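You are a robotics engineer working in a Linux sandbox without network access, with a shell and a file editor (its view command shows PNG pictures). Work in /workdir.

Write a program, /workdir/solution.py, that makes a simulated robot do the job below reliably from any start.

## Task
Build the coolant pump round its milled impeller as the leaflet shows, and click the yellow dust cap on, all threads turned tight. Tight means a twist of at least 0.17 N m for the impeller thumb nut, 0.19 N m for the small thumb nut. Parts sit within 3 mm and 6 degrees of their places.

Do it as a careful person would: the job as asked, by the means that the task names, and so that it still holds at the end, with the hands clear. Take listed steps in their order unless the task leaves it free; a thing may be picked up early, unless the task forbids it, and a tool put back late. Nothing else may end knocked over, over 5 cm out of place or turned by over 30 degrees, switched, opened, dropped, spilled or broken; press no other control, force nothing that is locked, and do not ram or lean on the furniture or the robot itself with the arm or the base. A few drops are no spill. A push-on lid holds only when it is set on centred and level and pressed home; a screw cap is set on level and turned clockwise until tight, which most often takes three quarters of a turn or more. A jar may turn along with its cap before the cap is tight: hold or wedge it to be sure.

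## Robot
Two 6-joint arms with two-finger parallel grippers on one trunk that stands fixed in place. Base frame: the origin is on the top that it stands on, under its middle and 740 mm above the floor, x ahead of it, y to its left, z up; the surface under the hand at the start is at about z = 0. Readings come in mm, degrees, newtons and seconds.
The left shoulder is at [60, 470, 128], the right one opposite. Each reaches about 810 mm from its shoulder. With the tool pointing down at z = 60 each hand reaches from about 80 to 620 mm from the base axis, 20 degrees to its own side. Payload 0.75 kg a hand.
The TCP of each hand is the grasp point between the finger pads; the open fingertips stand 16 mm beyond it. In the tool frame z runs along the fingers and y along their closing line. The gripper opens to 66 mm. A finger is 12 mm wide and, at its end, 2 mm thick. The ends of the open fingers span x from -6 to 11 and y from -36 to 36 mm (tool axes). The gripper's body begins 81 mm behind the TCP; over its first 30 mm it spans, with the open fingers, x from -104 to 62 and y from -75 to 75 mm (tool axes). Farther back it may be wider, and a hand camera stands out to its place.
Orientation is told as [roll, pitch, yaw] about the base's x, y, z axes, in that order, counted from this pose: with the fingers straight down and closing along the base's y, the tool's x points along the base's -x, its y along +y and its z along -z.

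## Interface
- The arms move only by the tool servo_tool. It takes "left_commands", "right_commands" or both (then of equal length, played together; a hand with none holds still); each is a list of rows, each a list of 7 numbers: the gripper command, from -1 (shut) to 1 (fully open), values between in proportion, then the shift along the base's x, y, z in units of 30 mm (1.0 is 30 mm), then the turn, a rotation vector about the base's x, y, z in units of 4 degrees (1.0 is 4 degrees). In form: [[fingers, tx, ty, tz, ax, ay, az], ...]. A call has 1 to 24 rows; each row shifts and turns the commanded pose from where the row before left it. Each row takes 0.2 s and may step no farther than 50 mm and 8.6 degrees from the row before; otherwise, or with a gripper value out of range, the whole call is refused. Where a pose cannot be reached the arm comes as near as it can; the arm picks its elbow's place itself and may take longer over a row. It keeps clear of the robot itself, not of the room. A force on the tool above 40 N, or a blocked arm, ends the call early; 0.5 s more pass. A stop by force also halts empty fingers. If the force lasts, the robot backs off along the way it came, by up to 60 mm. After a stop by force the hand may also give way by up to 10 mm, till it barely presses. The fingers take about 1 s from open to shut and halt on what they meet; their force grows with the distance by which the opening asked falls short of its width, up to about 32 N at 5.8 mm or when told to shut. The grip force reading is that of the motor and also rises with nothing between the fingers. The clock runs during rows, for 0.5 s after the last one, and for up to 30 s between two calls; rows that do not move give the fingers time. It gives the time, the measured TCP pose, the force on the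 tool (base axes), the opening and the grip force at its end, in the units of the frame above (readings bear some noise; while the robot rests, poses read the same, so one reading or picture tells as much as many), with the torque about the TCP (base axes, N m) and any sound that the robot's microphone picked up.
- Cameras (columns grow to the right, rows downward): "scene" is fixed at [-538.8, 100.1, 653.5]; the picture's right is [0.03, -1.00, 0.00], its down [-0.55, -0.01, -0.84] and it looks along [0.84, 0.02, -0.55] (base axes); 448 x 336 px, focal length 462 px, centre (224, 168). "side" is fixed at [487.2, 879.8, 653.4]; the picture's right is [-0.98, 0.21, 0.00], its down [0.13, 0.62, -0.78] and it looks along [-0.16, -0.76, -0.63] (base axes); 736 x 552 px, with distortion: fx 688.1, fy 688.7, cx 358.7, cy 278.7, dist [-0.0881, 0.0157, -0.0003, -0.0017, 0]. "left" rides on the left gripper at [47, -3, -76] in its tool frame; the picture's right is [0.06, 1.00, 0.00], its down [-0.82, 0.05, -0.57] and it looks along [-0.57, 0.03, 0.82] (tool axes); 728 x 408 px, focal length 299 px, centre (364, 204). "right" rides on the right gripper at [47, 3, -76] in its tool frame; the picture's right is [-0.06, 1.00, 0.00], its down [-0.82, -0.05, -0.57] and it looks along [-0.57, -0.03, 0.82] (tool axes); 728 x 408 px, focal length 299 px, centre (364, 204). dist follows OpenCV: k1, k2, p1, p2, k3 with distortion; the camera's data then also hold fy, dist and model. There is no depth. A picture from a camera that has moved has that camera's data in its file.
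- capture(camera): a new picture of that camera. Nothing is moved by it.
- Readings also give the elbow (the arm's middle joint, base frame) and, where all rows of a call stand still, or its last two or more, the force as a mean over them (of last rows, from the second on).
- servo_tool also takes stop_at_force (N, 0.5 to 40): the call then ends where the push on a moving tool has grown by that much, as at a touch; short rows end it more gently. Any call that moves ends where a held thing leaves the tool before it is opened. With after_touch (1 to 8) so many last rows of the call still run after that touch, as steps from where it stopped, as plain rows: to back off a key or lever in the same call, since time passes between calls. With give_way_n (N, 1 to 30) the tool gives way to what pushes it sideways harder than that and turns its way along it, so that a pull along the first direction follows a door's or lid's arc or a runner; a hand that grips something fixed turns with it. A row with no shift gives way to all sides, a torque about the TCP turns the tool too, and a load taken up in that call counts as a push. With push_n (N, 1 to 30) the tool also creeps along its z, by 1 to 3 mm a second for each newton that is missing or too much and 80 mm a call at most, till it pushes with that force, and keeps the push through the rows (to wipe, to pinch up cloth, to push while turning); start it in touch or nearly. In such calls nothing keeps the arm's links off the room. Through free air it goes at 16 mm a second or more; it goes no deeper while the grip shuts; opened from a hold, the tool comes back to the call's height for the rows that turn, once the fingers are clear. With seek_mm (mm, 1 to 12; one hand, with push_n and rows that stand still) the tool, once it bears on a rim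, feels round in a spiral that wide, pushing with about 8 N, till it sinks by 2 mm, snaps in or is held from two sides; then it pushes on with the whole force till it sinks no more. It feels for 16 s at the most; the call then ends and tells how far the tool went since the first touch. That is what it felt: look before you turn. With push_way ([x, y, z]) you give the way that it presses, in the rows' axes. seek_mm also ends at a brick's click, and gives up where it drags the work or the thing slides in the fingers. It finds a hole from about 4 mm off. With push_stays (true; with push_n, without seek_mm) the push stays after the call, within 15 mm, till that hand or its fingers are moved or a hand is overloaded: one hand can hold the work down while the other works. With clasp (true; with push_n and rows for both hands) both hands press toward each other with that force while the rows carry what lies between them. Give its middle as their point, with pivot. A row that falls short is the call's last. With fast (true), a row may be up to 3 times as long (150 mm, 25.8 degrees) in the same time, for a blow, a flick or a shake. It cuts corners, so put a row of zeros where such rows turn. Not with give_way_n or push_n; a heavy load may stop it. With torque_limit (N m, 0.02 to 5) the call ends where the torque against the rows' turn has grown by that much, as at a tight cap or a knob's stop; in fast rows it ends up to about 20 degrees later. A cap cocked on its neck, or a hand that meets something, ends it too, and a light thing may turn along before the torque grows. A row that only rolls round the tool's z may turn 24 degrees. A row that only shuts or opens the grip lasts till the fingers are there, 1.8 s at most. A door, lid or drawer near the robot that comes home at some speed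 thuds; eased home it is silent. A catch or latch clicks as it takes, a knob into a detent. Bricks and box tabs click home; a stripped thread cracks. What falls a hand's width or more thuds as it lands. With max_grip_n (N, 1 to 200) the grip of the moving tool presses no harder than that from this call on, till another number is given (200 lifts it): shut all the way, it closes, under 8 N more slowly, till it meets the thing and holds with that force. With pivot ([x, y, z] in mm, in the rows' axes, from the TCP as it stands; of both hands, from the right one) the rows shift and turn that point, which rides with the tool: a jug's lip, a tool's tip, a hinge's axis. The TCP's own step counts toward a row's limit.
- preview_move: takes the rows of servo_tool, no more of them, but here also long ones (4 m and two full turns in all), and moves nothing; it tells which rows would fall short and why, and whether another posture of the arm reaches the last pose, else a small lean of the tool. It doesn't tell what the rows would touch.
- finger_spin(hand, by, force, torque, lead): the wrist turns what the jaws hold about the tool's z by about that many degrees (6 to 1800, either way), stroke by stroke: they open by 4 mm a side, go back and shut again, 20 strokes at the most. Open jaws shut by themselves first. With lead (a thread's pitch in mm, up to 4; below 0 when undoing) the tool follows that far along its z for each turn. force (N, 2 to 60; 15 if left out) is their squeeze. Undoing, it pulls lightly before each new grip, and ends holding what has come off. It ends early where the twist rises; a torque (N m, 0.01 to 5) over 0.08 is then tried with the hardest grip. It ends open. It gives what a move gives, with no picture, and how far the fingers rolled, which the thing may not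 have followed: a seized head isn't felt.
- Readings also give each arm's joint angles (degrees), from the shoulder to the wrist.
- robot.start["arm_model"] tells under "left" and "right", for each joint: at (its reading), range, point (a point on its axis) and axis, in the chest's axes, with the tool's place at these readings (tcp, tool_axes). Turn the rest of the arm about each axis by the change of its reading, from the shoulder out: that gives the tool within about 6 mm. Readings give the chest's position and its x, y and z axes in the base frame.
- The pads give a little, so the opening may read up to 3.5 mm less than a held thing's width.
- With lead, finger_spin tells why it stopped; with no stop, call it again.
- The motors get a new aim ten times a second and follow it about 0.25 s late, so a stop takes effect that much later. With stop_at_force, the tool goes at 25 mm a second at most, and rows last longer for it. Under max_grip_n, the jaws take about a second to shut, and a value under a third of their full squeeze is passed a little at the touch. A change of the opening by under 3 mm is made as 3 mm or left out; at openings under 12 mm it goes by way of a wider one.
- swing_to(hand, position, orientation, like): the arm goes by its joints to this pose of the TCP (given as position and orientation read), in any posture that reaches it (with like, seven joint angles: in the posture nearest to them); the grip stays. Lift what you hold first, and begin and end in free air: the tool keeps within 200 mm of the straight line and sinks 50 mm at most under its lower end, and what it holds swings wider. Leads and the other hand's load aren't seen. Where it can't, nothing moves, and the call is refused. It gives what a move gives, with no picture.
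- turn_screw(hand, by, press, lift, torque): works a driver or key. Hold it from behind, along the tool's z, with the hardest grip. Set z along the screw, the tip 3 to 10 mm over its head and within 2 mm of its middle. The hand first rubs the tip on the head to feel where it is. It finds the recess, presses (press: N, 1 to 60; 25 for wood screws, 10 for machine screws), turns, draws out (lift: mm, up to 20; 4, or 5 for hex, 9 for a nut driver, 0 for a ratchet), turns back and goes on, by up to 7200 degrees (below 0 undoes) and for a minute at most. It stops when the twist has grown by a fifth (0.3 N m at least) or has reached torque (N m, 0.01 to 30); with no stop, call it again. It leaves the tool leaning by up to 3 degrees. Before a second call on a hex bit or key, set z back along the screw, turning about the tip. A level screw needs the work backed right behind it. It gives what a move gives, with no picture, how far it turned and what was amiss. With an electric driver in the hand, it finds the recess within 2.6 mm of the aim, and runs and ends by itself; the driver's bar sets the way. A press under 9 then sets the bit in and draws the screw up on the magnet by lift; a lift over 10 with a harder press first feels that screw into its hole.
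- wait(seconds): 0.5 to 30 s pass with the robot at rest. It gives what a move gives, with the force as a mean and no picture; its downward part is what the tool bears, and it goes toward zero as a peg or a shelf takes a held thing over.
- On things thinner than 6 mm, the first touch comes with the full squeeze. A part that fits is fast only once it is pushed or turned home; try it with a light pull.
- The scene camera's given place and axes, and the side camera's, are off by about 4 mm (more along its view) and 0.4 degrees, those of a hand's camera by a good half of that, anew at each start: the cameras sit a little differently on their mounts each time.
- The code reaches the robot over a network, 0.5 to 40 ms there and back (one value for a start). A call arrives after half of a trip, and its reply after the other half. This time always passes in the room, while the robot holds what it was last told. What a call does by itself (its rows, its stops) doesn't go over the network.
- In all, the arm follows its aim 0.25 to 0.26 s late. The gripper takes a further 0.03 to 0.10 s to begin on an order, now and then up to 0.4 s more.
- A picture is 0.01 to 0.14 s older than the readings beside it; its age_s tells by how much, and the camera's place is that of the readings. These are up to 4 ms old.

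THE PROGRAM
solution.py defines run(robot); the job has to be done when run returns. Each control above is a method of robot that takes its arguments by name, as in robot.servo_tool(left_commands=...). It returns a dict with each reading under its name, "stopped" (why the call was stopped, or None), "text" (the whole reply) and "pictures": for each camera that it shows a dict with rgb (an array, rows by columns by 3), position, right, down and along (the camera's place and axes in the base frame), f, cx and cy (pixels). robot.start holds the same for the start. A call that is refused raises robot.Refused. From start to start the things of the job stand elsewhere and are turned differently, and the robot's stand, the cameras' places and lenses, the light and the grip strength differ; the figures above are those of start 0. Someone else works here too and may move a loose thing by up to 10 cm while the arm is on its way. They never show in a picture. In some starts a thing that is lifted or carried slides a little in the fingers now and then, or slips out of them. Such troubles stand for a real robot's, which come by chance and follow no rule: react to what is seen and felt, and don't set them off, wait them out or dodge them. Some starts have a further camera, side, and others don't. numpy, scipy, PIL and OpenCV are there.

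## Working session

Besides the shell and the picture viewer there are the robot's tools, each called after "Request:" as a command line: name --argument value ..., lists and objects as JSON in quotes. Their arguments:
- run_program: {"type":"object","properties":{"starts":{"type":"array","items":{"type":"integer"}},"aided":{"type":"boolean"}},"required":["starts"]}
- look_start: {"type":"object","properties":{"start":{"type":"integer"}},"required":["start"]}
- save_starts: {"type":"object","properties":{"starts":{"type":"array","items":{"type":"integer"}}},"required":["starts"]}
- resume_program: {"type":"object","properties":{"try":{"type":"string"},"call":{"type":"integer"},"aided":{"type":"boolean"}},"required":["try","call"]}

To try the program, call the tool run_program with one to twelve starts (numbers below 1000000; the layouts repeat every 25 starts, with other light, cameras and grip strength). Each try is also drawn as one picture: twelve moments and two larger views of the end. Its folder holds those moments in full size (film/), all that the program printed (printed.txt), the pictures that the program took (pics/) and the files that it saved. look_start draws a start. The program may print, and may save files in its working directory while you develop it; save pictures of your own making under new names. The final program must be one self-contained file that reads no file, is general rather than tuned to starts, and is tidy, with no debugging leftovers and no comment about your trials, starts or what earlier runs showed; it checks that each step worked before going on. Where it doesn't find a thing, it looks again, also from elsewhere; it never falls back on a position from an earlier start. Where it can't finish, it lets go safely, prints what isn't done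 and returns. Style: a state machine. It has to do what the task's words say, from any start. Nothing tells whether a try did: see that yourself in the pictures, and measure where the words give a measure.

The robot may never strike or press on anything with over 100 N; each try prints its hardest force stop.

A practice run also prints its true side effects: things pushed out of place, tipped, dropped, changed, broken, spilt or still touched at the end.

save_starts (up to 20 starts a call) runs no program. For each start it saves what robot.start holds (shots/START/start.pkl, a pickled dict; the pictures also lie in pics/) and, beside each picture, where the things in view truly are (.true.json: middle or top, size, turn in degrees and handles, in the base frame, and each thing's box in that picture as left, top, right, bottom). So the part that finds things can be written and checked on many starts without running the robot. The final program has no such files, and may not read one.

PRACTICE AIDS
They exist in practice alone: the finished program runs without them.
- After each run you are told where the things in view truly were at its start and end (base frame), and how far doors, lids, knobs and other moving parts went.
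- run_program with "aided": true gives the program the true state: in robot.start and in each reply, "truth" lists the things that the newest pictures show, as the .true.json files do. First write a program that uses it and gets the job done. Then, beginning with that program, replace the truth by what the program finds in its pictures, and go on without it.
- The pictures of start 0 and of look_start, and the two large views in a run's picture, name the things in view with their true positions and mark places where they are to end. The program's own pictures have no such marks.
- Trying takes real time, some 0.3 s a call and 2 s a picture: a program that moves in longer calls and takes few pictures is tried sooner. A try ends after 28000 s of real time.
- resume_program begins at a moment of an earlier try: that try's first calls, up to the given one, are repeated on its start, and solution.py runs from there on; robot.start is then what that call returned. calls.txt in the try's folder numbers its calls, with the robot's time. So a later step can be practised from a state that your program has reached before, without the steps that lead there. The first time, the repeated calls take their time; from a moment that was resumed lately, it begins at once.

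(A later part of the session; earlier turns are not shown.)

```bash
cd /workdir && cat src/h_plan.py src/g_room.py
```

```text
# ------------------------------------------------------------------ planning

class Step:
    """A part and its seat on the pedestal.

    entry is how far above the seat it first meets what guides it, and rest where it comes to lie by a push
    of that many newtons. A nut is turned down from there.
    """

    def __init__(self, kind, place, entry, turns=range(0, 360, 15), push=7, rest=0, pitch=0):
        self.kind, self.entry, self.push, self.rest, self.pitch = kind, entry, push, rest, pitch
        self.seats = [pose(place, rot_z(turn)) for turn in turns]


STEPS = [Step(SEAL, (0, 0, 40), SHAFT_TOP - 40, push=13),
         Step(SPACER, (0, 0, 49), SHAFT_TOP - 49),
         *(Step(PIN, polar(HOLE_CIRCLE, angle, 26), 14) for angle in HOLES),
         Step(IMPELLER, (0, 0, 58), SHAFT_TOP - 58, range(30, 390, 60)),
         Step(IMPELLER_NUT, (0, 0, 89), SHAFT_TOP - 89, push=6, rest=7, pitch=1.25),
         Step(CASING, (0, 0, 40), STUD_TOP - 40, [0]),
         Step(COVER, (0, 0, 80), STUD_TOP - 80, [0, 120, 240]),
         *(Step(NUT, polar(STUD_CIRCLE, angle, 88), STUD_TOP - 88, push=6, rest=6, pitch=1) for angle in STUDS),
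         Step(CAP, (0, 0, 108), 10, push=18)]

NEVER = 1e3     # the cost of what cannot be done


def tip_for(kind):
    """The point of the tool that is set on a part's axis or wall; nuts turn about the tool's own axis."""
    return TIP * [0, 1, 1] if kind in (NUT, IMPELLER_NUT) else TIP


def opening_for(kind):
    return min(kind.width + 21, Arm.OPEN)


def let_go_at(kind):
    """How wide the fingers open on the pedestal; inside the casing there is little room."""
    return kind.width + (5 if kind is CASING else 8)


def lift_off(T):
    """From a grasp, the tool goes straight up till the part is free, and then back along its axis."""
    return shifted(T, 24 * UP), shifted(T, 24 * UP) @ pose(-30 * UP)


def grasps(kind):
    """Tool poses in the part's frame, and how far each leans."""
    if kind is CASING:
        spots = [(polar(34, angle), angle + turn) for angle in range(0, 360, 60) for turn in (90, -90)]
    else:
        spots = [(np.zeros(3), turn) for turn in range(0, 360, 60 if kind is IMPELLER else 15)]
    leans, corner = ((0, -8, 8, -16), 0) if kind is CASING else ((0, -8, 8, -16, 16, -24, 24, -30), 1 / 13)
    poses = [pose(spot + UP * (kind.grip_z + abs(lean) * corner), rot_z(turn) @ DOWN @ rot([0, lean, 0])) @ pose(-tip_for(kind))
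             for lean in leans for spot, turn in spots]
    return np.array(poses), np.repeat(np.abs(leans), len(spots))


def distinct(poses):
    """The numbers of the poses that differ, and for each pose which of them it is."""
    _, first, back = np.unique(np.round(poses.reshape(-1, 16) + 1e-4, 2), axis=0, return_index=True, return_inverse=True)
    return first, back.ravel()


class Planner:
    """Chooses arms, grasps and places by their cost: for little room, a stretched elbow and a twisted wrist."""

    def __init__(self, arms, room):
        self.arms, self.room, self.banned = arms, room, []

    def costs(self, arm, poses, lifts, width, elbow, but=(), twist=0):
        """The cost of each tool pose, reached from the given offsets, with an elbow bent that far at least."""
        first, back = distinct(poses)
        ways = np.repeat(poses[first][:, None], lifts.shape[-2], 1)
        ways[..., :3, 3] += lifts[first] if lifts.ndim == 3 else lifts
        angles = arm.angles_for(ways)
        bend = angles[..., 2].min(1)
        possible = arm.allows(angles).all(1) & (bend > elbow)
        cost = np.full(len(ways), NEVER)
        if possible.any():
            room = self.room.clearance(arm, angles[possible].reshape(-1, 6), width, but, load=False)
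            room = room.reshape(-1, ways.shape[1]).min(1)
            at = angles[possible, 0]
            cost[possible] = (np.interp(room, (-3, -2.9, 0, 4, 15), (NEVER, 20, 8, 3, 0)) + np.maximum(60 - bend[possible], 0) ** 2 / 25
                              + np.abs(at[:, 5] - twist) / 50 + np.maximum(np.abs(at[:, 5]) - 140, 0) / 3 + np.abs(at[:, 3]) / 10)
        for other, T in self.banned:
            if other is arm:
                cost[norm((ways[:, 0] - T)[:, :3] * [40, 40, 40, 1], axis=(1, 2)) < 12] = NEVER
        return cost[back]

    def edges_in_view(self, arm, kind, grips, poses):
        """How much of the pedestal the camera sees past a part, for each grip of it and each pose of the tool."""
        picture, pedestal = arm.mounted(copy.copy(arm.view), kind.width), self.room.pedestal
        return np.array([picture.visible_edges(pedestal.kind.shape, inverse(T @ arm.mount) @ pedestal.T,
                                               [(kind.shape, inverse(grip @ arm.mount))])[4].sum()
                         for grip, T in zip(grips, poses)])

    def seat_costs(self, arm, step, grips, elbow=44):
        """For each pose of the tool in the part's frame, the cost of setting the part on each of its seats."""
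        poses = (self.room.pedestal.T @ np.array(step.seats) @ grips[:, None]).reshape(-1, 4, 4)
        lifts = np.outer((0, 12, step.entry + 30), UP)
        cost = self.costs(arm, poses, lifts, let_go_at(step.kind), elbow, twist=-60 * (step.pitch > 0))
        able = np.flatnonzero(cost < NEVER)
        if len(able):
            first, back = distinct(poses[able])
            edges = self.edges_in_view(arm, step.kind, grips[able[first] // len(step.seats)],
                                       pose(UP * (step.entry + 5)) @ poses[able[first]])
            cost[able] += np.interp(edges, (10, 20, 35), (25, 6, 0))[back]
        return cost.reshape(len(grips), -1)

    def overview(self, arm, T):
        """A pose near T from which an arm sees much of the pedestal past its load."""
        sight_line = (T @ arm.mount)[:3, 2] * [1, 1, 0]
        poses = [shifted(T, UP * up - sight_line / norm(sight_line) * back) for back in (0, 30, 60, 90) for up in (0, 30)]
        poses = [T] + [arm.pose_at(angles) for angles in self.in_the_clear(arm, poses[1:], 10)]
        edges = self.edges_in_view(arm, arm.load.kind, [inverse(arm.held)] * len(poses), poses)
        note("  overview", edges, level=1)  #dbg
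        return poses[np.minimum(edges, 40).argmax()]

    def plan(self, thing, step, present=None):
        """The arm and the grasp for a thing, and whether they bring it to its seat or only to a better place."""
        kind, best = thing.kind, (NEVER, None)
        grips, leans = grasps(kind)
        but = [other for other in self.room.things if other is thing or thing.in_holder and other.kind is HOLDER]
        for arm in self.arms:
            poses = thing.T @ grips
            lifts = -poses[:, None, :3, 2] * np.array([0, 15, kind.height - kind.grip_z + 40])[:, None]
            fetch = self.costs(arm, poses, lifts, opening_for(kind), 38, but) + (leans / 8) ** 2
            if arm is present:
                fetch += np.minimum(norm(poses[:, :3, :3] - arm.pose[:3, :3], axis=(1, 2)) * 8, 2.5) - 4
            direct = fetch + self.seat_costs(arm, step, grips).min(1) + NEVER * (leans > 0) * (step.pitch > 0)
            for cost, straight in ((direct, True), (fetch + (60 if kind is PIN else 30), False)):
                if cost.min() < best[0] and cost.min() < NEVER / 2:
                    best = cost.min(), (arm, grips[cost.argmin()], straight)
        return best

    def resting_place(self, arm, step):
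        """A free, level pose for an arm's load, from where an upright hand can take it to its seat."""
        room, kind = self.room, step.kind
        grips, leans = grasps(kind)
        builder = min(self.arms, key=lambda other: self.seat_costs(other, step, grips[leans == 0]).min())
        free = cv2.distanceTransform(room.bare.astype(np.uint8), cv2.DIST_L2, 5) * room.CELL - kind.radius
        cells, free = room.CELLS[free > 10], free[free > 10]
        free = np.minimum(free + 15, room.gap(cells[:, None] + UP * 15, np.array([kind.radius])))
        cost = np.interp(free, (15, 30, 55), (NEVER, 8, 0)) + norm(cells[:, :2] - room.pedestal.T[:2, 3], axis=1) / 100
        for other in (arm, builder):
            cost += np.interp(norm(cells[:, :2] - other.linkage.shoulder[:2], axis=1), (150, 230, 500, 580, 640), (50, 0, 0, 12, 50))
        best = (NEVER, None)
        for i in np.argsort(cost)[:12]:
            places = np.array([pose(cells[i], rot_z(turn)) for turn in range(0, 360, 15)])
            total = cost[i] + self.costs(arm, places @ inverse(arm.held), np.outer((0, 20, 60), UP), kind.width + 16, 38)
            total += self.costs(builder, places[0] @ grips[leans == 0], np.outer((0, 20, 60), UP), opening_for(kind), 42).min()
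            best = min(best, (total.min(), places[total.argmin()]), key=lambda choice: choice[0])
        return best[1]

    def in_the_clear(self, arm, poses, least=40):
        """The angles of those poses that an arm can take with room to spare."""
        angles = arm.angles_for(np.array(poses))
        angles = angles[arm.allows(angles) & (angles[:, 2] > 38)]
        return angles[self.room.clearance(arm, angles, arm.OPEN) > least] if len(angles) else angles

    def hover(self, arm, thing, T):
        """Angles from which the camera sees all of a thing that is to be gripped at pose T."""
        kind = thing.kind
        wide, back = (45 if kind is PIN else kind.radius), kind.height - kind.grip_z + 45
        poses = [T @ pose([side * wide, 0, -back - far * wide]) for side, far in ((0.5, 0.8), (0, 0.8), (0.5, 0), (0, 0))]
        return [*self.in_the_clear(arm, poses, 15), arm.angles_for(poses[-1])][0]

    def round_shoulder(self, arm, radius, angle, height, twist=0):
        """An upright tool pose; the angle counts from straight ahead toward the other arm."""
        angle *= -np.sign(arm.linkage.shoulder[1])
        return pose(arm.linkage.shoulder * [1, 1, 0] + polar(radius, angle, height), rot_z(angle + twist) @ DOWN)

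    def parking(self, arm):
        poses = [self.round_shoulder(arm, radius, angle, 250) for radius in (210, 170) for angle in (45, 65, 85, 105)]
        return [*self.in_the_clear(arm, poses), arm.angles_for(poses[-1])][0]

    def pedestal_views(self, arm):
        """Angles from which an arm's camera sees the pedestal, from different sides."""
        middle = self.room.pedestal.T[:3, 3]
        way = bearing(middle - arm.linkage.shoulder)
        middle = middle - polar(max(norm((middle - arm.linkage.shoulder)[:2]) - 510, 0), way)
        return self.in_the_clear(arm, [pose(middle - polar(60, way + turn) + UP * height, rot_z(way + turn) @ DOWN)
                                       for turn, height in ((0, 185), (70, 185), (-70, 185), (-35, 230), (35, 230), (0, 260))], 25)

    def lookout(self, hints):
        """The arm and the angles from which most is seen of what has not been searched, above all near the hints."""
        cells = self.room.CELLS[::2, ::2][~self.room.searched[::2, ::2]]
        cells = cells[self.room.gap(cells[:, None] + UP, np.zeros(1)) > 5]
        interest = sum(weight * np.exp(-(norm(cells[:, :2] - place[:2], axis=1) / spread) ** 2) for place, spread, weight in hints)
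        best = (0.5, None, None)
        for arm in self.arms:
            picture = copy.copy(arm.view)
            poses = [self.round_shoulder(arm, radius, angle, 230, twist) for radius in (220, 340, 460)
                     for angle in range(-25, 140, 20) for twist in range(-150, 151, 60)]
            for angles in self.in_the_clear(arm, poses):
                picture.camera = arm.pose_at(angles) @ arm.mount
                gain = interest[self.room.in_view(picture, cells, 0.75)].sum() / (1 + np.abs(angles - arm.angles).max() / 400)
                best = max(best, (gain, arm, angles), key=lambda choice: choice[0])
        return best[1:]


# ---------------------------------------------------------------------- room

def solid(cylinders=(), boxes=()):
    shape = Shape()
    shape.cylinders, shape.boxes = list(cylinders), list(boxes)
    return shape


class Room:
    """What stands where, and ways for the arms that keep clear of it."""

    CELL = 15
    CELLS = np.stack(np.meshgrid(np.arange(-330, 751, CELL), np.arange(-690, 751, CELL), [0.0], indexing="ij"), -1)[:, :, 0]

    def __init__(self, arms):
        self.things, self.pins_left = [], len(POCKETS)
        self.mirages = []                                       # what seemed to be there from afar, but was not
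        self.pedestal = Thing(Kind("pedestal", pedestal_shape(), [GREEN, WHITE, BLUE], 100, PLATE, 360), None)
        self.bare = np.zeros(self.CELLS.shape[:2], bool)        # where the table's top has been seen
        self.searched = np.zeros_like(self.bare)                # what has been seen well since a search began
        mast, feet = pose([0, 0, 70], rot([0, -18.4, 0])), [pose(arm.linkage.shoulder * [1, 1, 0]) for arm in arms]
        self.fixtures = [(solid([(0, 0, 45, 0, 0, 40), (0, 0, 32, 0, 40, 95)]), pose()), (solid([(0, 0, 22, 0, 0, 600)]), mast)]
        self.fixtures += [(solid([(0, 0, 105, 0, 0, 20), (0, 0, 80, 0, 20, 150), (-135, 0, 50, 0, 0, 50)]), T) for T in feet]
        self.berth = [(solid([(0, 0, 32, 0, 0, 600)]), mast)]   # about what the robot keeps free round itself
        self.berth += [(solid([(0, 0, 116, 0, 0, 92)], [(-100, 0, 0, 95, 66, 0, 97)]), T) for T in feet]
        self.dice = np.random.default_rng(0)

    def add_leaflet(self, T):
        """Enters the leaflet's board, its foot, and the wall behind it."""
        self.fixtures += [(solid(boxes=[(0, 0, 0, 218, 8, 0, 312)]), T @ LEAFLET_LEAN),
                          (solid(boxes=[(0, 100, 0, 215, 100, 0, 3), (0, 830, 0, 1200, 600, 0, 1200)]), T)]

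    def screens(self):
        return self.fixtures + [(self.pedestal.kind.shape, self.pedestal.T)] * (self.pedestal.T is not None)

    def hiding(self, picture):
        """What may hide a part that is being handled, in a camera's frame."""
        holders = [thing for thing in self.things if thing.kind is HOLDER]
        return [(thing.kind.shape, inverse(picture.camera) @ thing.T) for thing in [self.pedestal, *holders]]

    def forget(self, thing):
        self.things = [other for other in self.things if other is not thing]

    def in_view(self, picture, points, least_scale):
        """Which points a picture shows, steeply and large enough."""
        eye, scale = picture.camera[:3, 3], picture.scale_at(points)
        seen = carry(inverse(picture.camera), points)
        shown = (seen[:, 2] > 60) & (scale > least_scale) & (eye[2] > 0.6 * norm(points[:, :2] - eye[:2], axis=1))
        shown[shown] = picture.shows(picture.project(seen[shown]), 8)
        shown[shown] = ~hidden(points[shown], eye, self.screens(), 10)
        return shown

    def observe(self, picture):
        """Takes in the loose parts that a picture shows, and forgets those that it shows to be gone. Returns the former."""
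        cells = self.CELLS.reshape(-1, 3)
        shown = self.in_view(picture, cells, 0.3)
        colours = picture.colours_at(picture.project(carry(inverse(picture.camera), cells[shown])))
        self.bare.reshape(-1)[np.flatnonzero(shown)[colours == TABLE]] = True
        self.searched.reshape(-1)[shown & (picture.scale_at(cells) > 0.7)] = True
        expected = [thing for thing in self.things if not thing.in_holder
                    and self.in_view(picture, thing.T[None, :3, 3], min(0.8 * thing.scale, 1.0))[0]]
        for thing in expected:
            within = silhouette(picture, thing.kind, thing.T)[0]
            if thing.kind is not PIN and len(within) and (within == TABLE).mean() > 0.9:
                self.forget(thing)
        seen = [new for new in sightings(picture, LOOSE, self.screens(), expected)
                if not any(new.kind is old.kind and new.overlaps(old) and new.scale < 1.3 * old.scale for old in self.mirages)]
        for new in list(seen):
            rivals = [thing for thing in self.things if not thing.in_holder and thing.overlaps(new)]
            if new.scale > 1.2 and new.likeness > 0.5 or all(new.worth > 0.8 * thing.worth for thing in rivals):
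                self.things = [thing for thing in self.things if thing not in rivals] + [new]
                if new.kind is HOLDER and new.likeness > 0.45:
                    pins = pins_in(picture, new, self.pins_left > 0)
                    self.things = [thing for thing in self.things if not thing.in_holder] + pins
                    seen += pins
        note_sightings(picture, seen)  #dbg
        return [thing for thing in seen if thing in self.things]

    def gap(self, middles, radii, but=()):
        """For each set of balls, how near it comes to anything."""
        least = np.full(len(middles), 100.0)
        low, high = middles.min((0, 1)) - 200, middles.max((0, 1)) + 200
        near = [(thing.kind.shape, thing.T) for thing in self.things
                if thing not in but and (thing.T[:3, 3] > low).all() and (thing.T[:3, 3] < high).all()]
        for shape, T in self.screens() + near:
            least = np.minimum(least, (shape.gap(carry(inverse(T), middles)) - radii).min(1))
        for shape, T in self.berth:
            gap = (shape.gap(carry(inverse(T), middles)) - radii).min(1)
            least = np.minimum(least, np.maximum(gap, gap / 5))
        return least

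    def clearance(self, arm, angles, width, but=(), load=True):
        return self.gap(*arm.balls(angles, width, load), but=but)

    def routes(self, arm, goal):
        """Ways to the angles goal, the short, high and clear ones first. At a tight end, they begin with a sidestep."""
        def raised(angles, height, radius):
            T = arm.linkage.forward(angles)
            T[2, 3] = max(T[2, 3], height)
            wrist = T[:3, 3] - arm.linkage.hand * T[:3, 2] - arm.linkage.shoulder
            now = norm(wrist[:2])
            wanted = min(max(now, 190), radius, np.sqrt(max(575 ** 2 - wrist[2] ** 2, 1e4)))
            return arm.linkage.solve(shifted(T, np.r_[wrist[:2] * (wanted / now - 1), 0]))

        def sidestep(angles, gap):
            if gap > 45 and self.dice.random() < 0.7:
                return angles
            T, (x, y, z, turn) = arm.linkage.forward(angles), self.dice.uniform([-70, -70, 0, -60], [70, 70, 60, 60])
            aside = arm.linkage.solve(pose(T[:3, 3] + (x, y, z), rot_z(turn) @ T[:3, :3]))
            return aside if arm.allows(aside) and abs(aside[5] - angles[5]) < 120 else angles

        def gaps(path):
            middles, radii = arm.balls(path, arm.width if arm.load else max(arm.width, arm.opening))
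            return np.minimum(self.gap(middles, radii), (middles[..., 2] - radii).min(1) - 40)

        def way(first, last, height, radius):
            between = [raised(first, height, 600), raised(first, height, radius), raised(last, height, radius), raised(last, height, 600)]
            path = arm.sweep([first, *between * bool(height or radius < 600), last, goal])
            steps, free = np.arange(len(path)), gaps(path)
            wanted = np.minimum(45, np.minimum(ends[0] + 8 * steps, ends[1] + 8 * steps[::-1]))
            return len(path) + 4 * max((wanted - free).max(), 0), free.min(), path

        ends, shapes = gaps([arm.angles, goal]), list(itertools.product((0, 140, 200, 260, 330), (600, 400, 300, 200)))
        ways = sorted((way(arm.angles, goal, *shape) for shape in shapes), key=lambda w: w[0])
        note(f"  route gap {ways[0][1]:.0f} ends", ends, level=0 if ways[0][1] < min(*ends, 25) - 3 else 3)  #dbg
        yield from (path for _, least, path in ways[:3] if least > min(*ends, 25) - 3)
        ways += [way(sidestep(arm.angles, ends[0]), sidestep(goal, ends[1]), *shape) for shape in shapes * 12]
        note("  detours", [(round(w[0]), round(w[1])) for w in sorted(ways, key=lambda w: w[0])[:4]])  #dbg
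        yield from (path for _, _, path in sorted(ways, key=lambda w: w[0])[:10])
```

```bash
cd /workdir && cat src/a_geom.py src/b_shape.py src/c_parts.py
```

```text
"""Builds the coolant pump with two soft arms, guided by the hand cameras.

Lengths are in mm, angles in degrees, poses are 4 x 4 matrices.
"""
import contextlib
import copy
import itertools
from collections import Counter

import cv2
import numpy as np
from scipy.linalg import block_diag
from scipy.spatial.transform import Rotation

# ------------------------------------------------------------------ geometry

DOWN = np.diag([-1.0, 1.0, -1.0])      # tool axes at roll = pitch = yaw = 0
UP = np.array([0.0, 0.0, 1.0])
norm = np.linalg.norm


def rot(vector):
    return cv2.Rodrigues(np.radians(np.asarray(vector, float)))[0]


def rot_z(angle):
    return rot([0, 0, angle])


def rotvec(matrix):
    return Rotation.from_matrix(matrix).as_rotvec(degrees=True)


def pose(position=(0, 0, 0), axes=None):
    result = np.eye(4)
    result[:3, 3] = position
    if axes is not None:
        result[:3, :3] = axes
    return result


def inverse(T):
    return pose(-T[:3, :3].T @ T[:3, 3], T[:3, :3].T)


def carry(T, points):
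    return np.asarray(points, float) @ T[:3, :3].T + T[:3, 3]


def nudge(T, step):
    """T moved by a shift and a turn that are given in its own axes."""
    return T @ pose(step[:3], rot(step[3:6]))


def step_between(A, B):
    D = inverse(A) @ B
    return np.r_[D[:3, 3], rotvec(D[:3, :3])]


def shifted(T, shift):
    return pose(T[:3, 3] + np.asarray(shift, float), T[:3, :3])


def polar(radius, angle, z=0.0):
    a = np.radians(angle)
    return np.array([radius * np.cos(a), radius * np.sin(a), z])


def bearing(vector):
    return float(np.degrees(np.arctan2(vector[1], vector[0])))


def wrap(angle, period=360.0):
    return (angle + period / 2) % period - period / 2


def tilt_of(T):
    return float(np.degrees(np.arccos(np.clip(T[2, 2], -1, 1))))


def righting(axis):
    """The least turn that makes an axis point straight up."""
    normal = np.cross(axis, UP)
    return rot(normal / max(norm(normal), 1e-9) * np.degrees(np.arctan2(norm(normal), axis[2])))


def level(T):
    return pose(T[:3, 3], righting(T[:3, 2]) @ T[:3, :3])


# -------------------------------------------------------------------- shapes

class Shape:
    """The edges that a part shows, and the solids that hide them. z is up, z = 0 its foot."""

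    def __init__(self):
        self.points = np.zeros((0, 3))
        self.tangents = np.zeros((0, 3))
        self.weights = np.zeros(0)
        self.walls = np.zeros((0, 6))       # x, y, z, radius, side, weight of a round wall's outline
        self.cylinders = []                 # x, y, outer radius, bore radius, foot, top
        self.boxes = []                     # x, y, turn, half length, half width, foot, top

    def _edge(self, points, tangents, weight):
        self.points = np.vstack([self.points, points])
        self.tangents = np.vstack([self.tangents, tangents])
        self.weights = np.r_[self.weights, np.full(len(points), weight)]

    def line(self, a, b, count, weight=1.0):
        a, b = np.array(a, float), np.array(b, float)
        along = (np.arange(count)[:, None] + 0.5) / count
        self._edge(a + (b - a) * along, np.tile((b - a) / norm(b - a), (count, 1)), weight)

    def outline(self, corners, count, weight=1.0):
        for a, b in zip(corners, corners[1:] + corners[:1]):
            self.line(a, b, count, weight)

    def circle(self, centre, radius, z, count, weight=1.0, arc=(0, 360)):
        a = np.radians(arc[0] + (arc[1] - arc[0]) * (np.arange(count) + 0.5) / count)
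        ring = np.c_[np.cos(a), np.sin(a), 0 * a]
        self._edge([centre[0], centre[1], z] + radius * ring, np.cross(UP, ring), weight)

    def wall(self, centre, radius, foot, top, count, weight=1.0, bore=0.0):
        heights = foot + (top - foot) * (np.arange(count) + 0.5) / max(count, 1)
        rows = [[centre[0], centre[1], z, radius, side, weight] for z in heights for side in (-1, 1)]
        self.walls = np.vstack([self.walls, *rows])
        self.cylinders.append((centre[0], centre[1], radius, bore, foot, top))

    def box(self, centre, turn, half_length, half_width, foot, top):
        self.boxes.append((centre[0], centre[1], turn, half_length, half_width, foot, top))

    def joined(self, other, turn=0.0, lift=0.0, at=(0, 0), weight=1.0):
        """This shape with another one standing on it."""
        T = pose([at[0], at[1], lift], rot_z(turn))
        both = Shape()
        both.points = np.vstack([self.points, carry(T, other.points)])
        both.tangents = np.vstack([self.tangents, other.tangents @ T[:3, :3].T])
        both.weights = np.r_[self.weights, other.weights * weight]
        walls = np.c_[carry(T, other.walls[:, :3]), other.walls[:, 3:] * [1, 1, weight]]
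        both.walls = np.vstack([self.walls, walls])
        both.cylinders = self.cylinders + [(*carry(T, [x, y, 0])[:2], r, bore, z0 + lift, z1 + lift)
                                           for x, y, r, bore, z0, z1 in other.cylinders]
        both.boxes = self.boxes + [(*carry(T, [x, y, 0])[:2], a + turn, hx, hy, z0 + lift, z1 + lift)
                                   for x, y, a, hx, hy, z0, z1 in other.boxes]
        return both

    def edges(self, eye):
        """Points, tangents and weights of all edges, with the outlines as seen from eye."""
        centre, radius, side = self.walls[:, :3], self.walls[:, 3], self.walls[:, 4]
        offset = eye[:2] - centre[:, :2]
        distance = np.maximum(norm(offset, axis=1), 1e-6)
        a = np.arctan2(offset[:, 1], offset[:, 0]) + side * np.arccos(np.minimum(radius / distance, 1))
        rim = centre + radius[:, None] * np.c_[np.cos(a), np.sin(a), 0 * a]
        return (np.vstack([self.points, rim]), np.vstack([self.tangents, np.tile(UP, (len(rim), 1))]),
                np.r_[self.weights, self.walls[:, 5] * (distance > 1.5 * radius)])

    def hides(self, points, eye, margin=-0.25):
        """Which points lie behind a solid, grown by margin, as seen from eye."""
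        ray = eye - points
        ray[np.abs(ray) < 1e-9] = 1e-9
        hidden = np.zeros(len(points), bool)

        def span(start, slope, low, high):
            a, b = (low - margin - start) / slope, (high + margin - start) / slope
            return np.maximum(np.minimum(a, b), 0), np.minimum(np.maximum(a, b), 1)

        flat = ray[:, :2]
        for x, y, radius, bore, foot, top in self.cylinders:
            t0, t1 = span(points[:, 2], ray[:, 2], foot, top)
            start = points[:, :2] - (x, y)
            nearest = np.clip(-(start * flat).sum(1) / (flat * flat).sum(1), t0, t1)
            r0, r1, least = (norm(start + flat * t[:, None], axis=1) for t in (t0, t1, nearest))
            hidden |= (t1 > t0) & (least < radius + margin) & (np.maximum(r0, r1) > bore - margin)
        for x, y, turn, half_length, half_width, foot, top in self.boxes:
            axes = rot_z(turn)
            start, slope = (points - (x, y, 0)) @ axes, ray @ axes + 1e-12
            spans = [span(start[:, i], slope[:, i], low, high) for i, (low, high) in
                     enumerate([(-half_length, half_length), (-half_width, half_width), (foot, top)])]
            hidden |= np.min([s[1] for s in spans], 0) > np.max([s[0] for s in spans], 0)
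        return hidden

    def gap(self, points):
        """How far each point lies from the nearest solid."""
        x, y, z = np.moveaxis(points, -1, 0)
        least = np.full(x.shape, 1e4)

        def outside(*beyond):
            return np.sqrt(sum(np.maximum(d, 0) ** 2 for d in beyond)) + np.minimum(np.max(beyond, 0), 0)

        for cx, cy, radius, bore, foot, top in self.cylinders:
            r = np.hypot(x - cx, y - cy)
            across = np.maximum(r - radius, bore - r) if bore else r - radius
            least = np.minimum(least, outside(across, np.maximum(foot - z, z - top)))
        for cx, cy, turn, half_length, half_width, foot, top in self.boxes:
            c, s, _ = polar(1, turn)
            u, v = c * (x - cx) + s * (y - cy), c * (y - cy) - s * (x - cx)
            least = np.minimum(least, outside(abs(u) - half_length, abs(v) - half_width, np.maximum(foot - z, z - top)))
        return least


# --------------------------------------------------------------------- parts

MOUNTS = {"left": pose([47, -3, -76], rot([-28.08, -26.44, 83.63])),      # the hand cameras in the tool frame
          "right": pose([47, 3, -76], rot([-26.86, -28.51, 90.21]))}
TIP = np.array([3.7, 0.0, 15.5])        # the middle between the fingertips in the tool frame


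def finger_points(points, width, side):
    return (np.array(points, float) + [0, width / 2, 0]) * [1, side, 1]


def fingers_shape(width):
    shape = Shape()
    for side in (-1, 1):
        shape.line(*finger_points([(8.5, 2.2, 16), (17.86, 21.7, -30)], width, side), 14)
        shape.line(*finger_points([(8.5, -0.04, 15.6), (-1, -0.14, 15.45)], width, side), 8)
        shape.line(*finger_points([(-1.2, -0.09, 15), (-21.38, 5.57, -40)], width, side), 14)
    return shape


def finger_outlines(width):
    blade = [(8.5, 2.2, 16), (8.6, 0, 15.6), (-1.2, -0.1, 15.4), (-32.4, 8.7, -70), (-32.4, 90, -70), (21.9, 30.2, -50)]
    knee = [(25.5, 14, -40), (25.5, 90, -40), (-32.4, 200, -70), (-32.4, 14, -70)]
    return [finger_points(points, width, side) for points in (blade, knee) for side in (-1, 1)]


def hand_balls(width):
    """Balls (x, y, z, radius) that fill the hand."""
    balls = [(x, y, -95, 20) for x in (-14, 14) for y in (-57, -28, 0, 28, 57)]
    balls += [(-78, 0, -110, 31), (-45, 0, -115, 22), (48, 0, -86, 17), (0, 0, -135, 35), (0, 0, -175, 35)]
    for z in (14.5, 11, 6, 0, -8, -17, -27, -38, -50, -64):
        back, front, inner, outer = (np.interp(-z, (-15.5, 30, 48), run) for run in
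                                     ((-1.2, -17.7, -25), (8.6, 17.9, 25), (0, 4.7, 6.5), (2.2, 21.7, 27)))
        radius = (outer - inner) / 2
        balls += [(x, side * (width / 2 + inner + radius), z, radius) for side in (-1, 1)
                  for x in np.linspace(back + 0.7 * radius, front - 0.7 * radius, 3)]
    return np.array(balls, float)


AXIS = (0, 0)
STUDS, STUD_CIRCLE, STUD_TOP = (90, 210, 330), 53.0, 101.0
HOLES, HOLE_CIRCLE = (150, 270), 52.0
PLATE, SHAFT_TOP = 39.0, 98.7
POCKETS, POCKET_FLOOR = (-25.0, 25.0), 4.0      # where the pins stand in their holder


def rectangle(x, y, z):
    return [(x, y, z), (-x, y, z), (-x, -y, z), (x, -y, z)]


def pedestal_shape():
    shape = Shape()
    shape.outline(rectangle(62, 64, PLATE), 14)
    shape.outline(rectangle(62, 64, 25), 6, 0.3)
    shape.outline(rectangle(79.5, 66.8, 6), 6, 0.3)
    shape.box(AXIS, 0, 62, 64, 25, PLATE)
    shape.box(AXIS, 0, 79.5, 66.8, 0, 6)
    for angle in HOLES:
        shape.circle(polar(HOLE_CIRCLE, angle), 4.2, PLATE, 10)
    for angle in STUDS:
        shape.wall(polar(STUD_CIRCLE, angle), 2.76, PLATE, STUD_TOP - 1, 8)
        shape.circle(polar(STUD_CIRCLE, angle), 2.0, STUD_TOP - 0.2, 6, 0.7)
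    shape.wall(AXIS, 5.9, PLATE, 57, 3)
    shape.circle(AXIS, 5.9, PLATE, 10, 0.5)
    shape.circle(AXIS, 5.9, 57, 10, 0.5)
    shape.wall(AXIS, 5.55, 57, 78, 3, 0.3)
    shape.wall(AXIS, 3.93, 78, SHAFT_TOP - 1, 3)
    shape.circle(AXIS, 3.0, SHAFT_TOP, 8)
    return shape


def ring_shape(radius, bore, foot, top, chamfer, rim=None):
    shape = Shape()
    shape.circle(AXIS, rim or radius, top - chamfer, 28)
    shape.circle(AXIS, bore, top, 16)
    shape.circle(AXIS, bore, foot, 16)
    shape.circle(AXIS, radius, foot + chamfer, 28, 0.5)
    shape.wall(AXIS, radius, foot + chamfer, top - chamfer, 2, bore=bore)
    return shape


def pin_shape():
    shape = Shape()
    shape.wall(AXIS, 3.95, 1, 39, 10)
    shape.circle(AXIS, 2.85, 40, 10)
    shape.circle(AXIS, 3.95, 1, 12, 0.7)
    return shape


def holder_shape():
    shape = Shape()
    shape.outline(rectangle(45, 18, 20), 10)
    shape.outline(rectangle(45, 18, 0), 6, 0.4)
    shape.box(AXIS, 0, 45, 18, 0, 20)
    for x in POCKETS:
        shape.circle((x, 0), 4.8, 20, 10, 0.3)
    return shape


def impeller_shape():
    shape = Shape()
    shape.circle(AXIS, 28, 2, 36, 0.7)
    shape.circle(AXIS, 10.5, 31, 24)
    shape.outline([polar(5.95, angle, 31) for angle in range(0, 360, 60)], 4)
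    shape.wall(AXIS, 28, 0, 2, 0)
    shape.wall(AXIS, 22, 2, 11, 0)
    shape.wall(AXIS, 10.5, 22, 31, 2, 0.5, bore=5)
    shape.wall(AXIS, 10.5, 11, 22, 0)
    return shape


def impeller_nut_shape():
    shape = Shape()
    shape.circle(AXIS, 10.9, 0, 24)
    for radius, foot, top, count in ((10.9, 0, 11.6, 3), (8, 11.6, 17.2, 0), (3, 17.2, 20.4, 0)):
        shape.wall(AXIS, radius, foot, top, count)
        shape.circle(AXIS, radius, top, int(2 * radius) + 4, 0.6)
    return shape


def eared_shape(ears, bore, top):
    """A disc with rounded ears, each given by its angle, reach, half width and hole."""
    shape, radius = Shape(), 38.0
    for (angle, reach, half, hole), (later, _, later_half, _) in zip(ears, ears[1:] + ears[:1]):
        arc = (angle + np.degrees(np.arcsin(half / radius)),
               angle + (later - angle) % 360 - np.degrees(np.arcsin(later_half / radius)))
        for z, count, weight in ((top, 8, 1.0), (0, 6, 0.4)):
            shape.circle(polar(reach, angle), half, z, count, weight, (angle - 90, angle + 90))
            shape.circle(AXIS, radius, z, 2 + int((arc[1] - arc[0]) / 12), weight, arc)
            for side in (polar(half, angle + 90), polar(half, angle - 90)):
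                shape.line(polar(37, angle, z) + side, polar(reach, angle, z) + side, count // 2, weight)
        shape.circle(polar(reach, angle), hole, top, 8)
        shape.wall(polar(reach, angle), half, 0, top, int(top // 12), 0.5, bore=hole)
        shape.box(polar((reach - hole + 35) / 2, angle), angle, (reach - hole - 35) / 2, half, 0, top)
    shape.wall(AXIS, radius, 0, top, int(top // 12), 0.5, bore=bore)
    return shape


def casing_shape():
    ears = [(angle, STUD_CIRCLE, 9.5, 3.5) for angle in STUDS] + [(angle, HOLE_CIRCLE, 9.0, 4.55) for angle in HOLES]
    shape = eared_shape(sorted(ears), 30, 40)
    shape.circle(AXIS, 30, 40, 30)
    shape.circle(AXIS, 30, 0, 20, 0.4)
    shape.box(polar(60, 30), 30, 22, 7, 13, 27)
    return shape


def cover_shape():
    shape = eared_shape([(angle, STUD_CIRCLE, 9.5, 3.5) for angle in STUDS], 12.75, 8)
    shape.wall(AXIS, 17.5, 8, 37.5, 4, 0.5, bore=12.75)
    shape.circle(AXIS, 17.5, 8, 16, 0.3)
    shape.circle(AXIS, 16.9, 38, 20, 0.5)
    shape.circle(AXIS, 12.75, 38, 20)
    return shape


def cap_shape():
    shape = Shape()
    shape.circle(AXIS, 20.4, 12, 36)
    shape.circle(AXIS, 20.4, 0, 36, 0.6)
    shape.wall(AXIS, 20.4, 0, 12, 2)
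    return shape


def leaflet_shape():
    """The leaflet's board; it stands on its lower edge and faces -y."""
    shape = Shape()
    shape.outline([(210, 0, 0), (-210, 0, 0), (-210, 0, 306), (210, 0, 306)], 16)
    return shape


TABLE, WHITE, BLACK, YELLOW, GREEN, BLUE = range(6)


class Kind:
    """A kind of part: its looks, its size and where the fingertips take it."""

    def __init__(self, name, shape, colours, radius, height, period=0, width=0, grip_z=0, squeeze=200, weight=0.2):
        self.name, self.shape, self.colours, self.radius, self.height = name, shape, colours, radius, height
        self.period = period        # the turn after which it looks the same; 0 for a round part
        self.width, self.grip_z, self.squeeze, self.weight = width, grip_z, squeeze, weight

    def balls(self):
        size = min(self.radius, self.height / 2)
        return np.array([(*polar(self.radius - size, angle, z), size) for angle in range(0, 360, 60)
                         for z in {size, self.height - size}])


SEAL = Kind("shaft seal", ring_shape(13.9, 6.3, 0, 9, 0.55), [BLACK], 14, 9, width=28, grip_z=2.5, squeeze=12)
SPACER = Kind("bronze spacer", ring_shape(10.35, 6.2, 0, 9, 0.65), [YELLOW, WHITE], 10.5, 9, width=21, grip_z=2.5)
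PIN = Kind("dowel pin", pin_shape(), [WHITE], 4, 40, width=8, grip_z=26)
IMPELLER = Kind("impeller", impeller_shape(), [WHITE], 28, 31, 60, width=19.5, grip_z=23, weight=0.5)
IMPELLER_NUT = Kind("impeller thumb nut", impeller_nut_shape(), [BLACK], 11, 21, width=22, grip_z=3.5)
CASING = Kind("casing", casing_shape(), [BLUE], 64, 40, 360, width=8, grip_z=29, weight=3.5)
COVER = Kind("inlet cover", cover_shape(), [WHITE], 62.5, 38, 120, width=35, grip_z=22, weight=2.5)
NUT = Kind("small thumb nut", ring_shape(12.2, 3.2, 5.0, 16, 0.4, 11.9), [YELLOW, WHITE], 12.5, 16, width=25, grip_z=7.5)
CAP = Kind("dust cap", cap_shape(), [YELLOW], 20.5, 13, width=41, grip_z=4, squeeze=12)
HOLDER = Kind("dowel holder", holder_shape(), [WHITE], 48, 20, 180)
LOOSE = (SEAL, SPACER, IMPELLER, IMPELLER_NUT, CASING, COVER, NUT, CAP, HOLDER)
```

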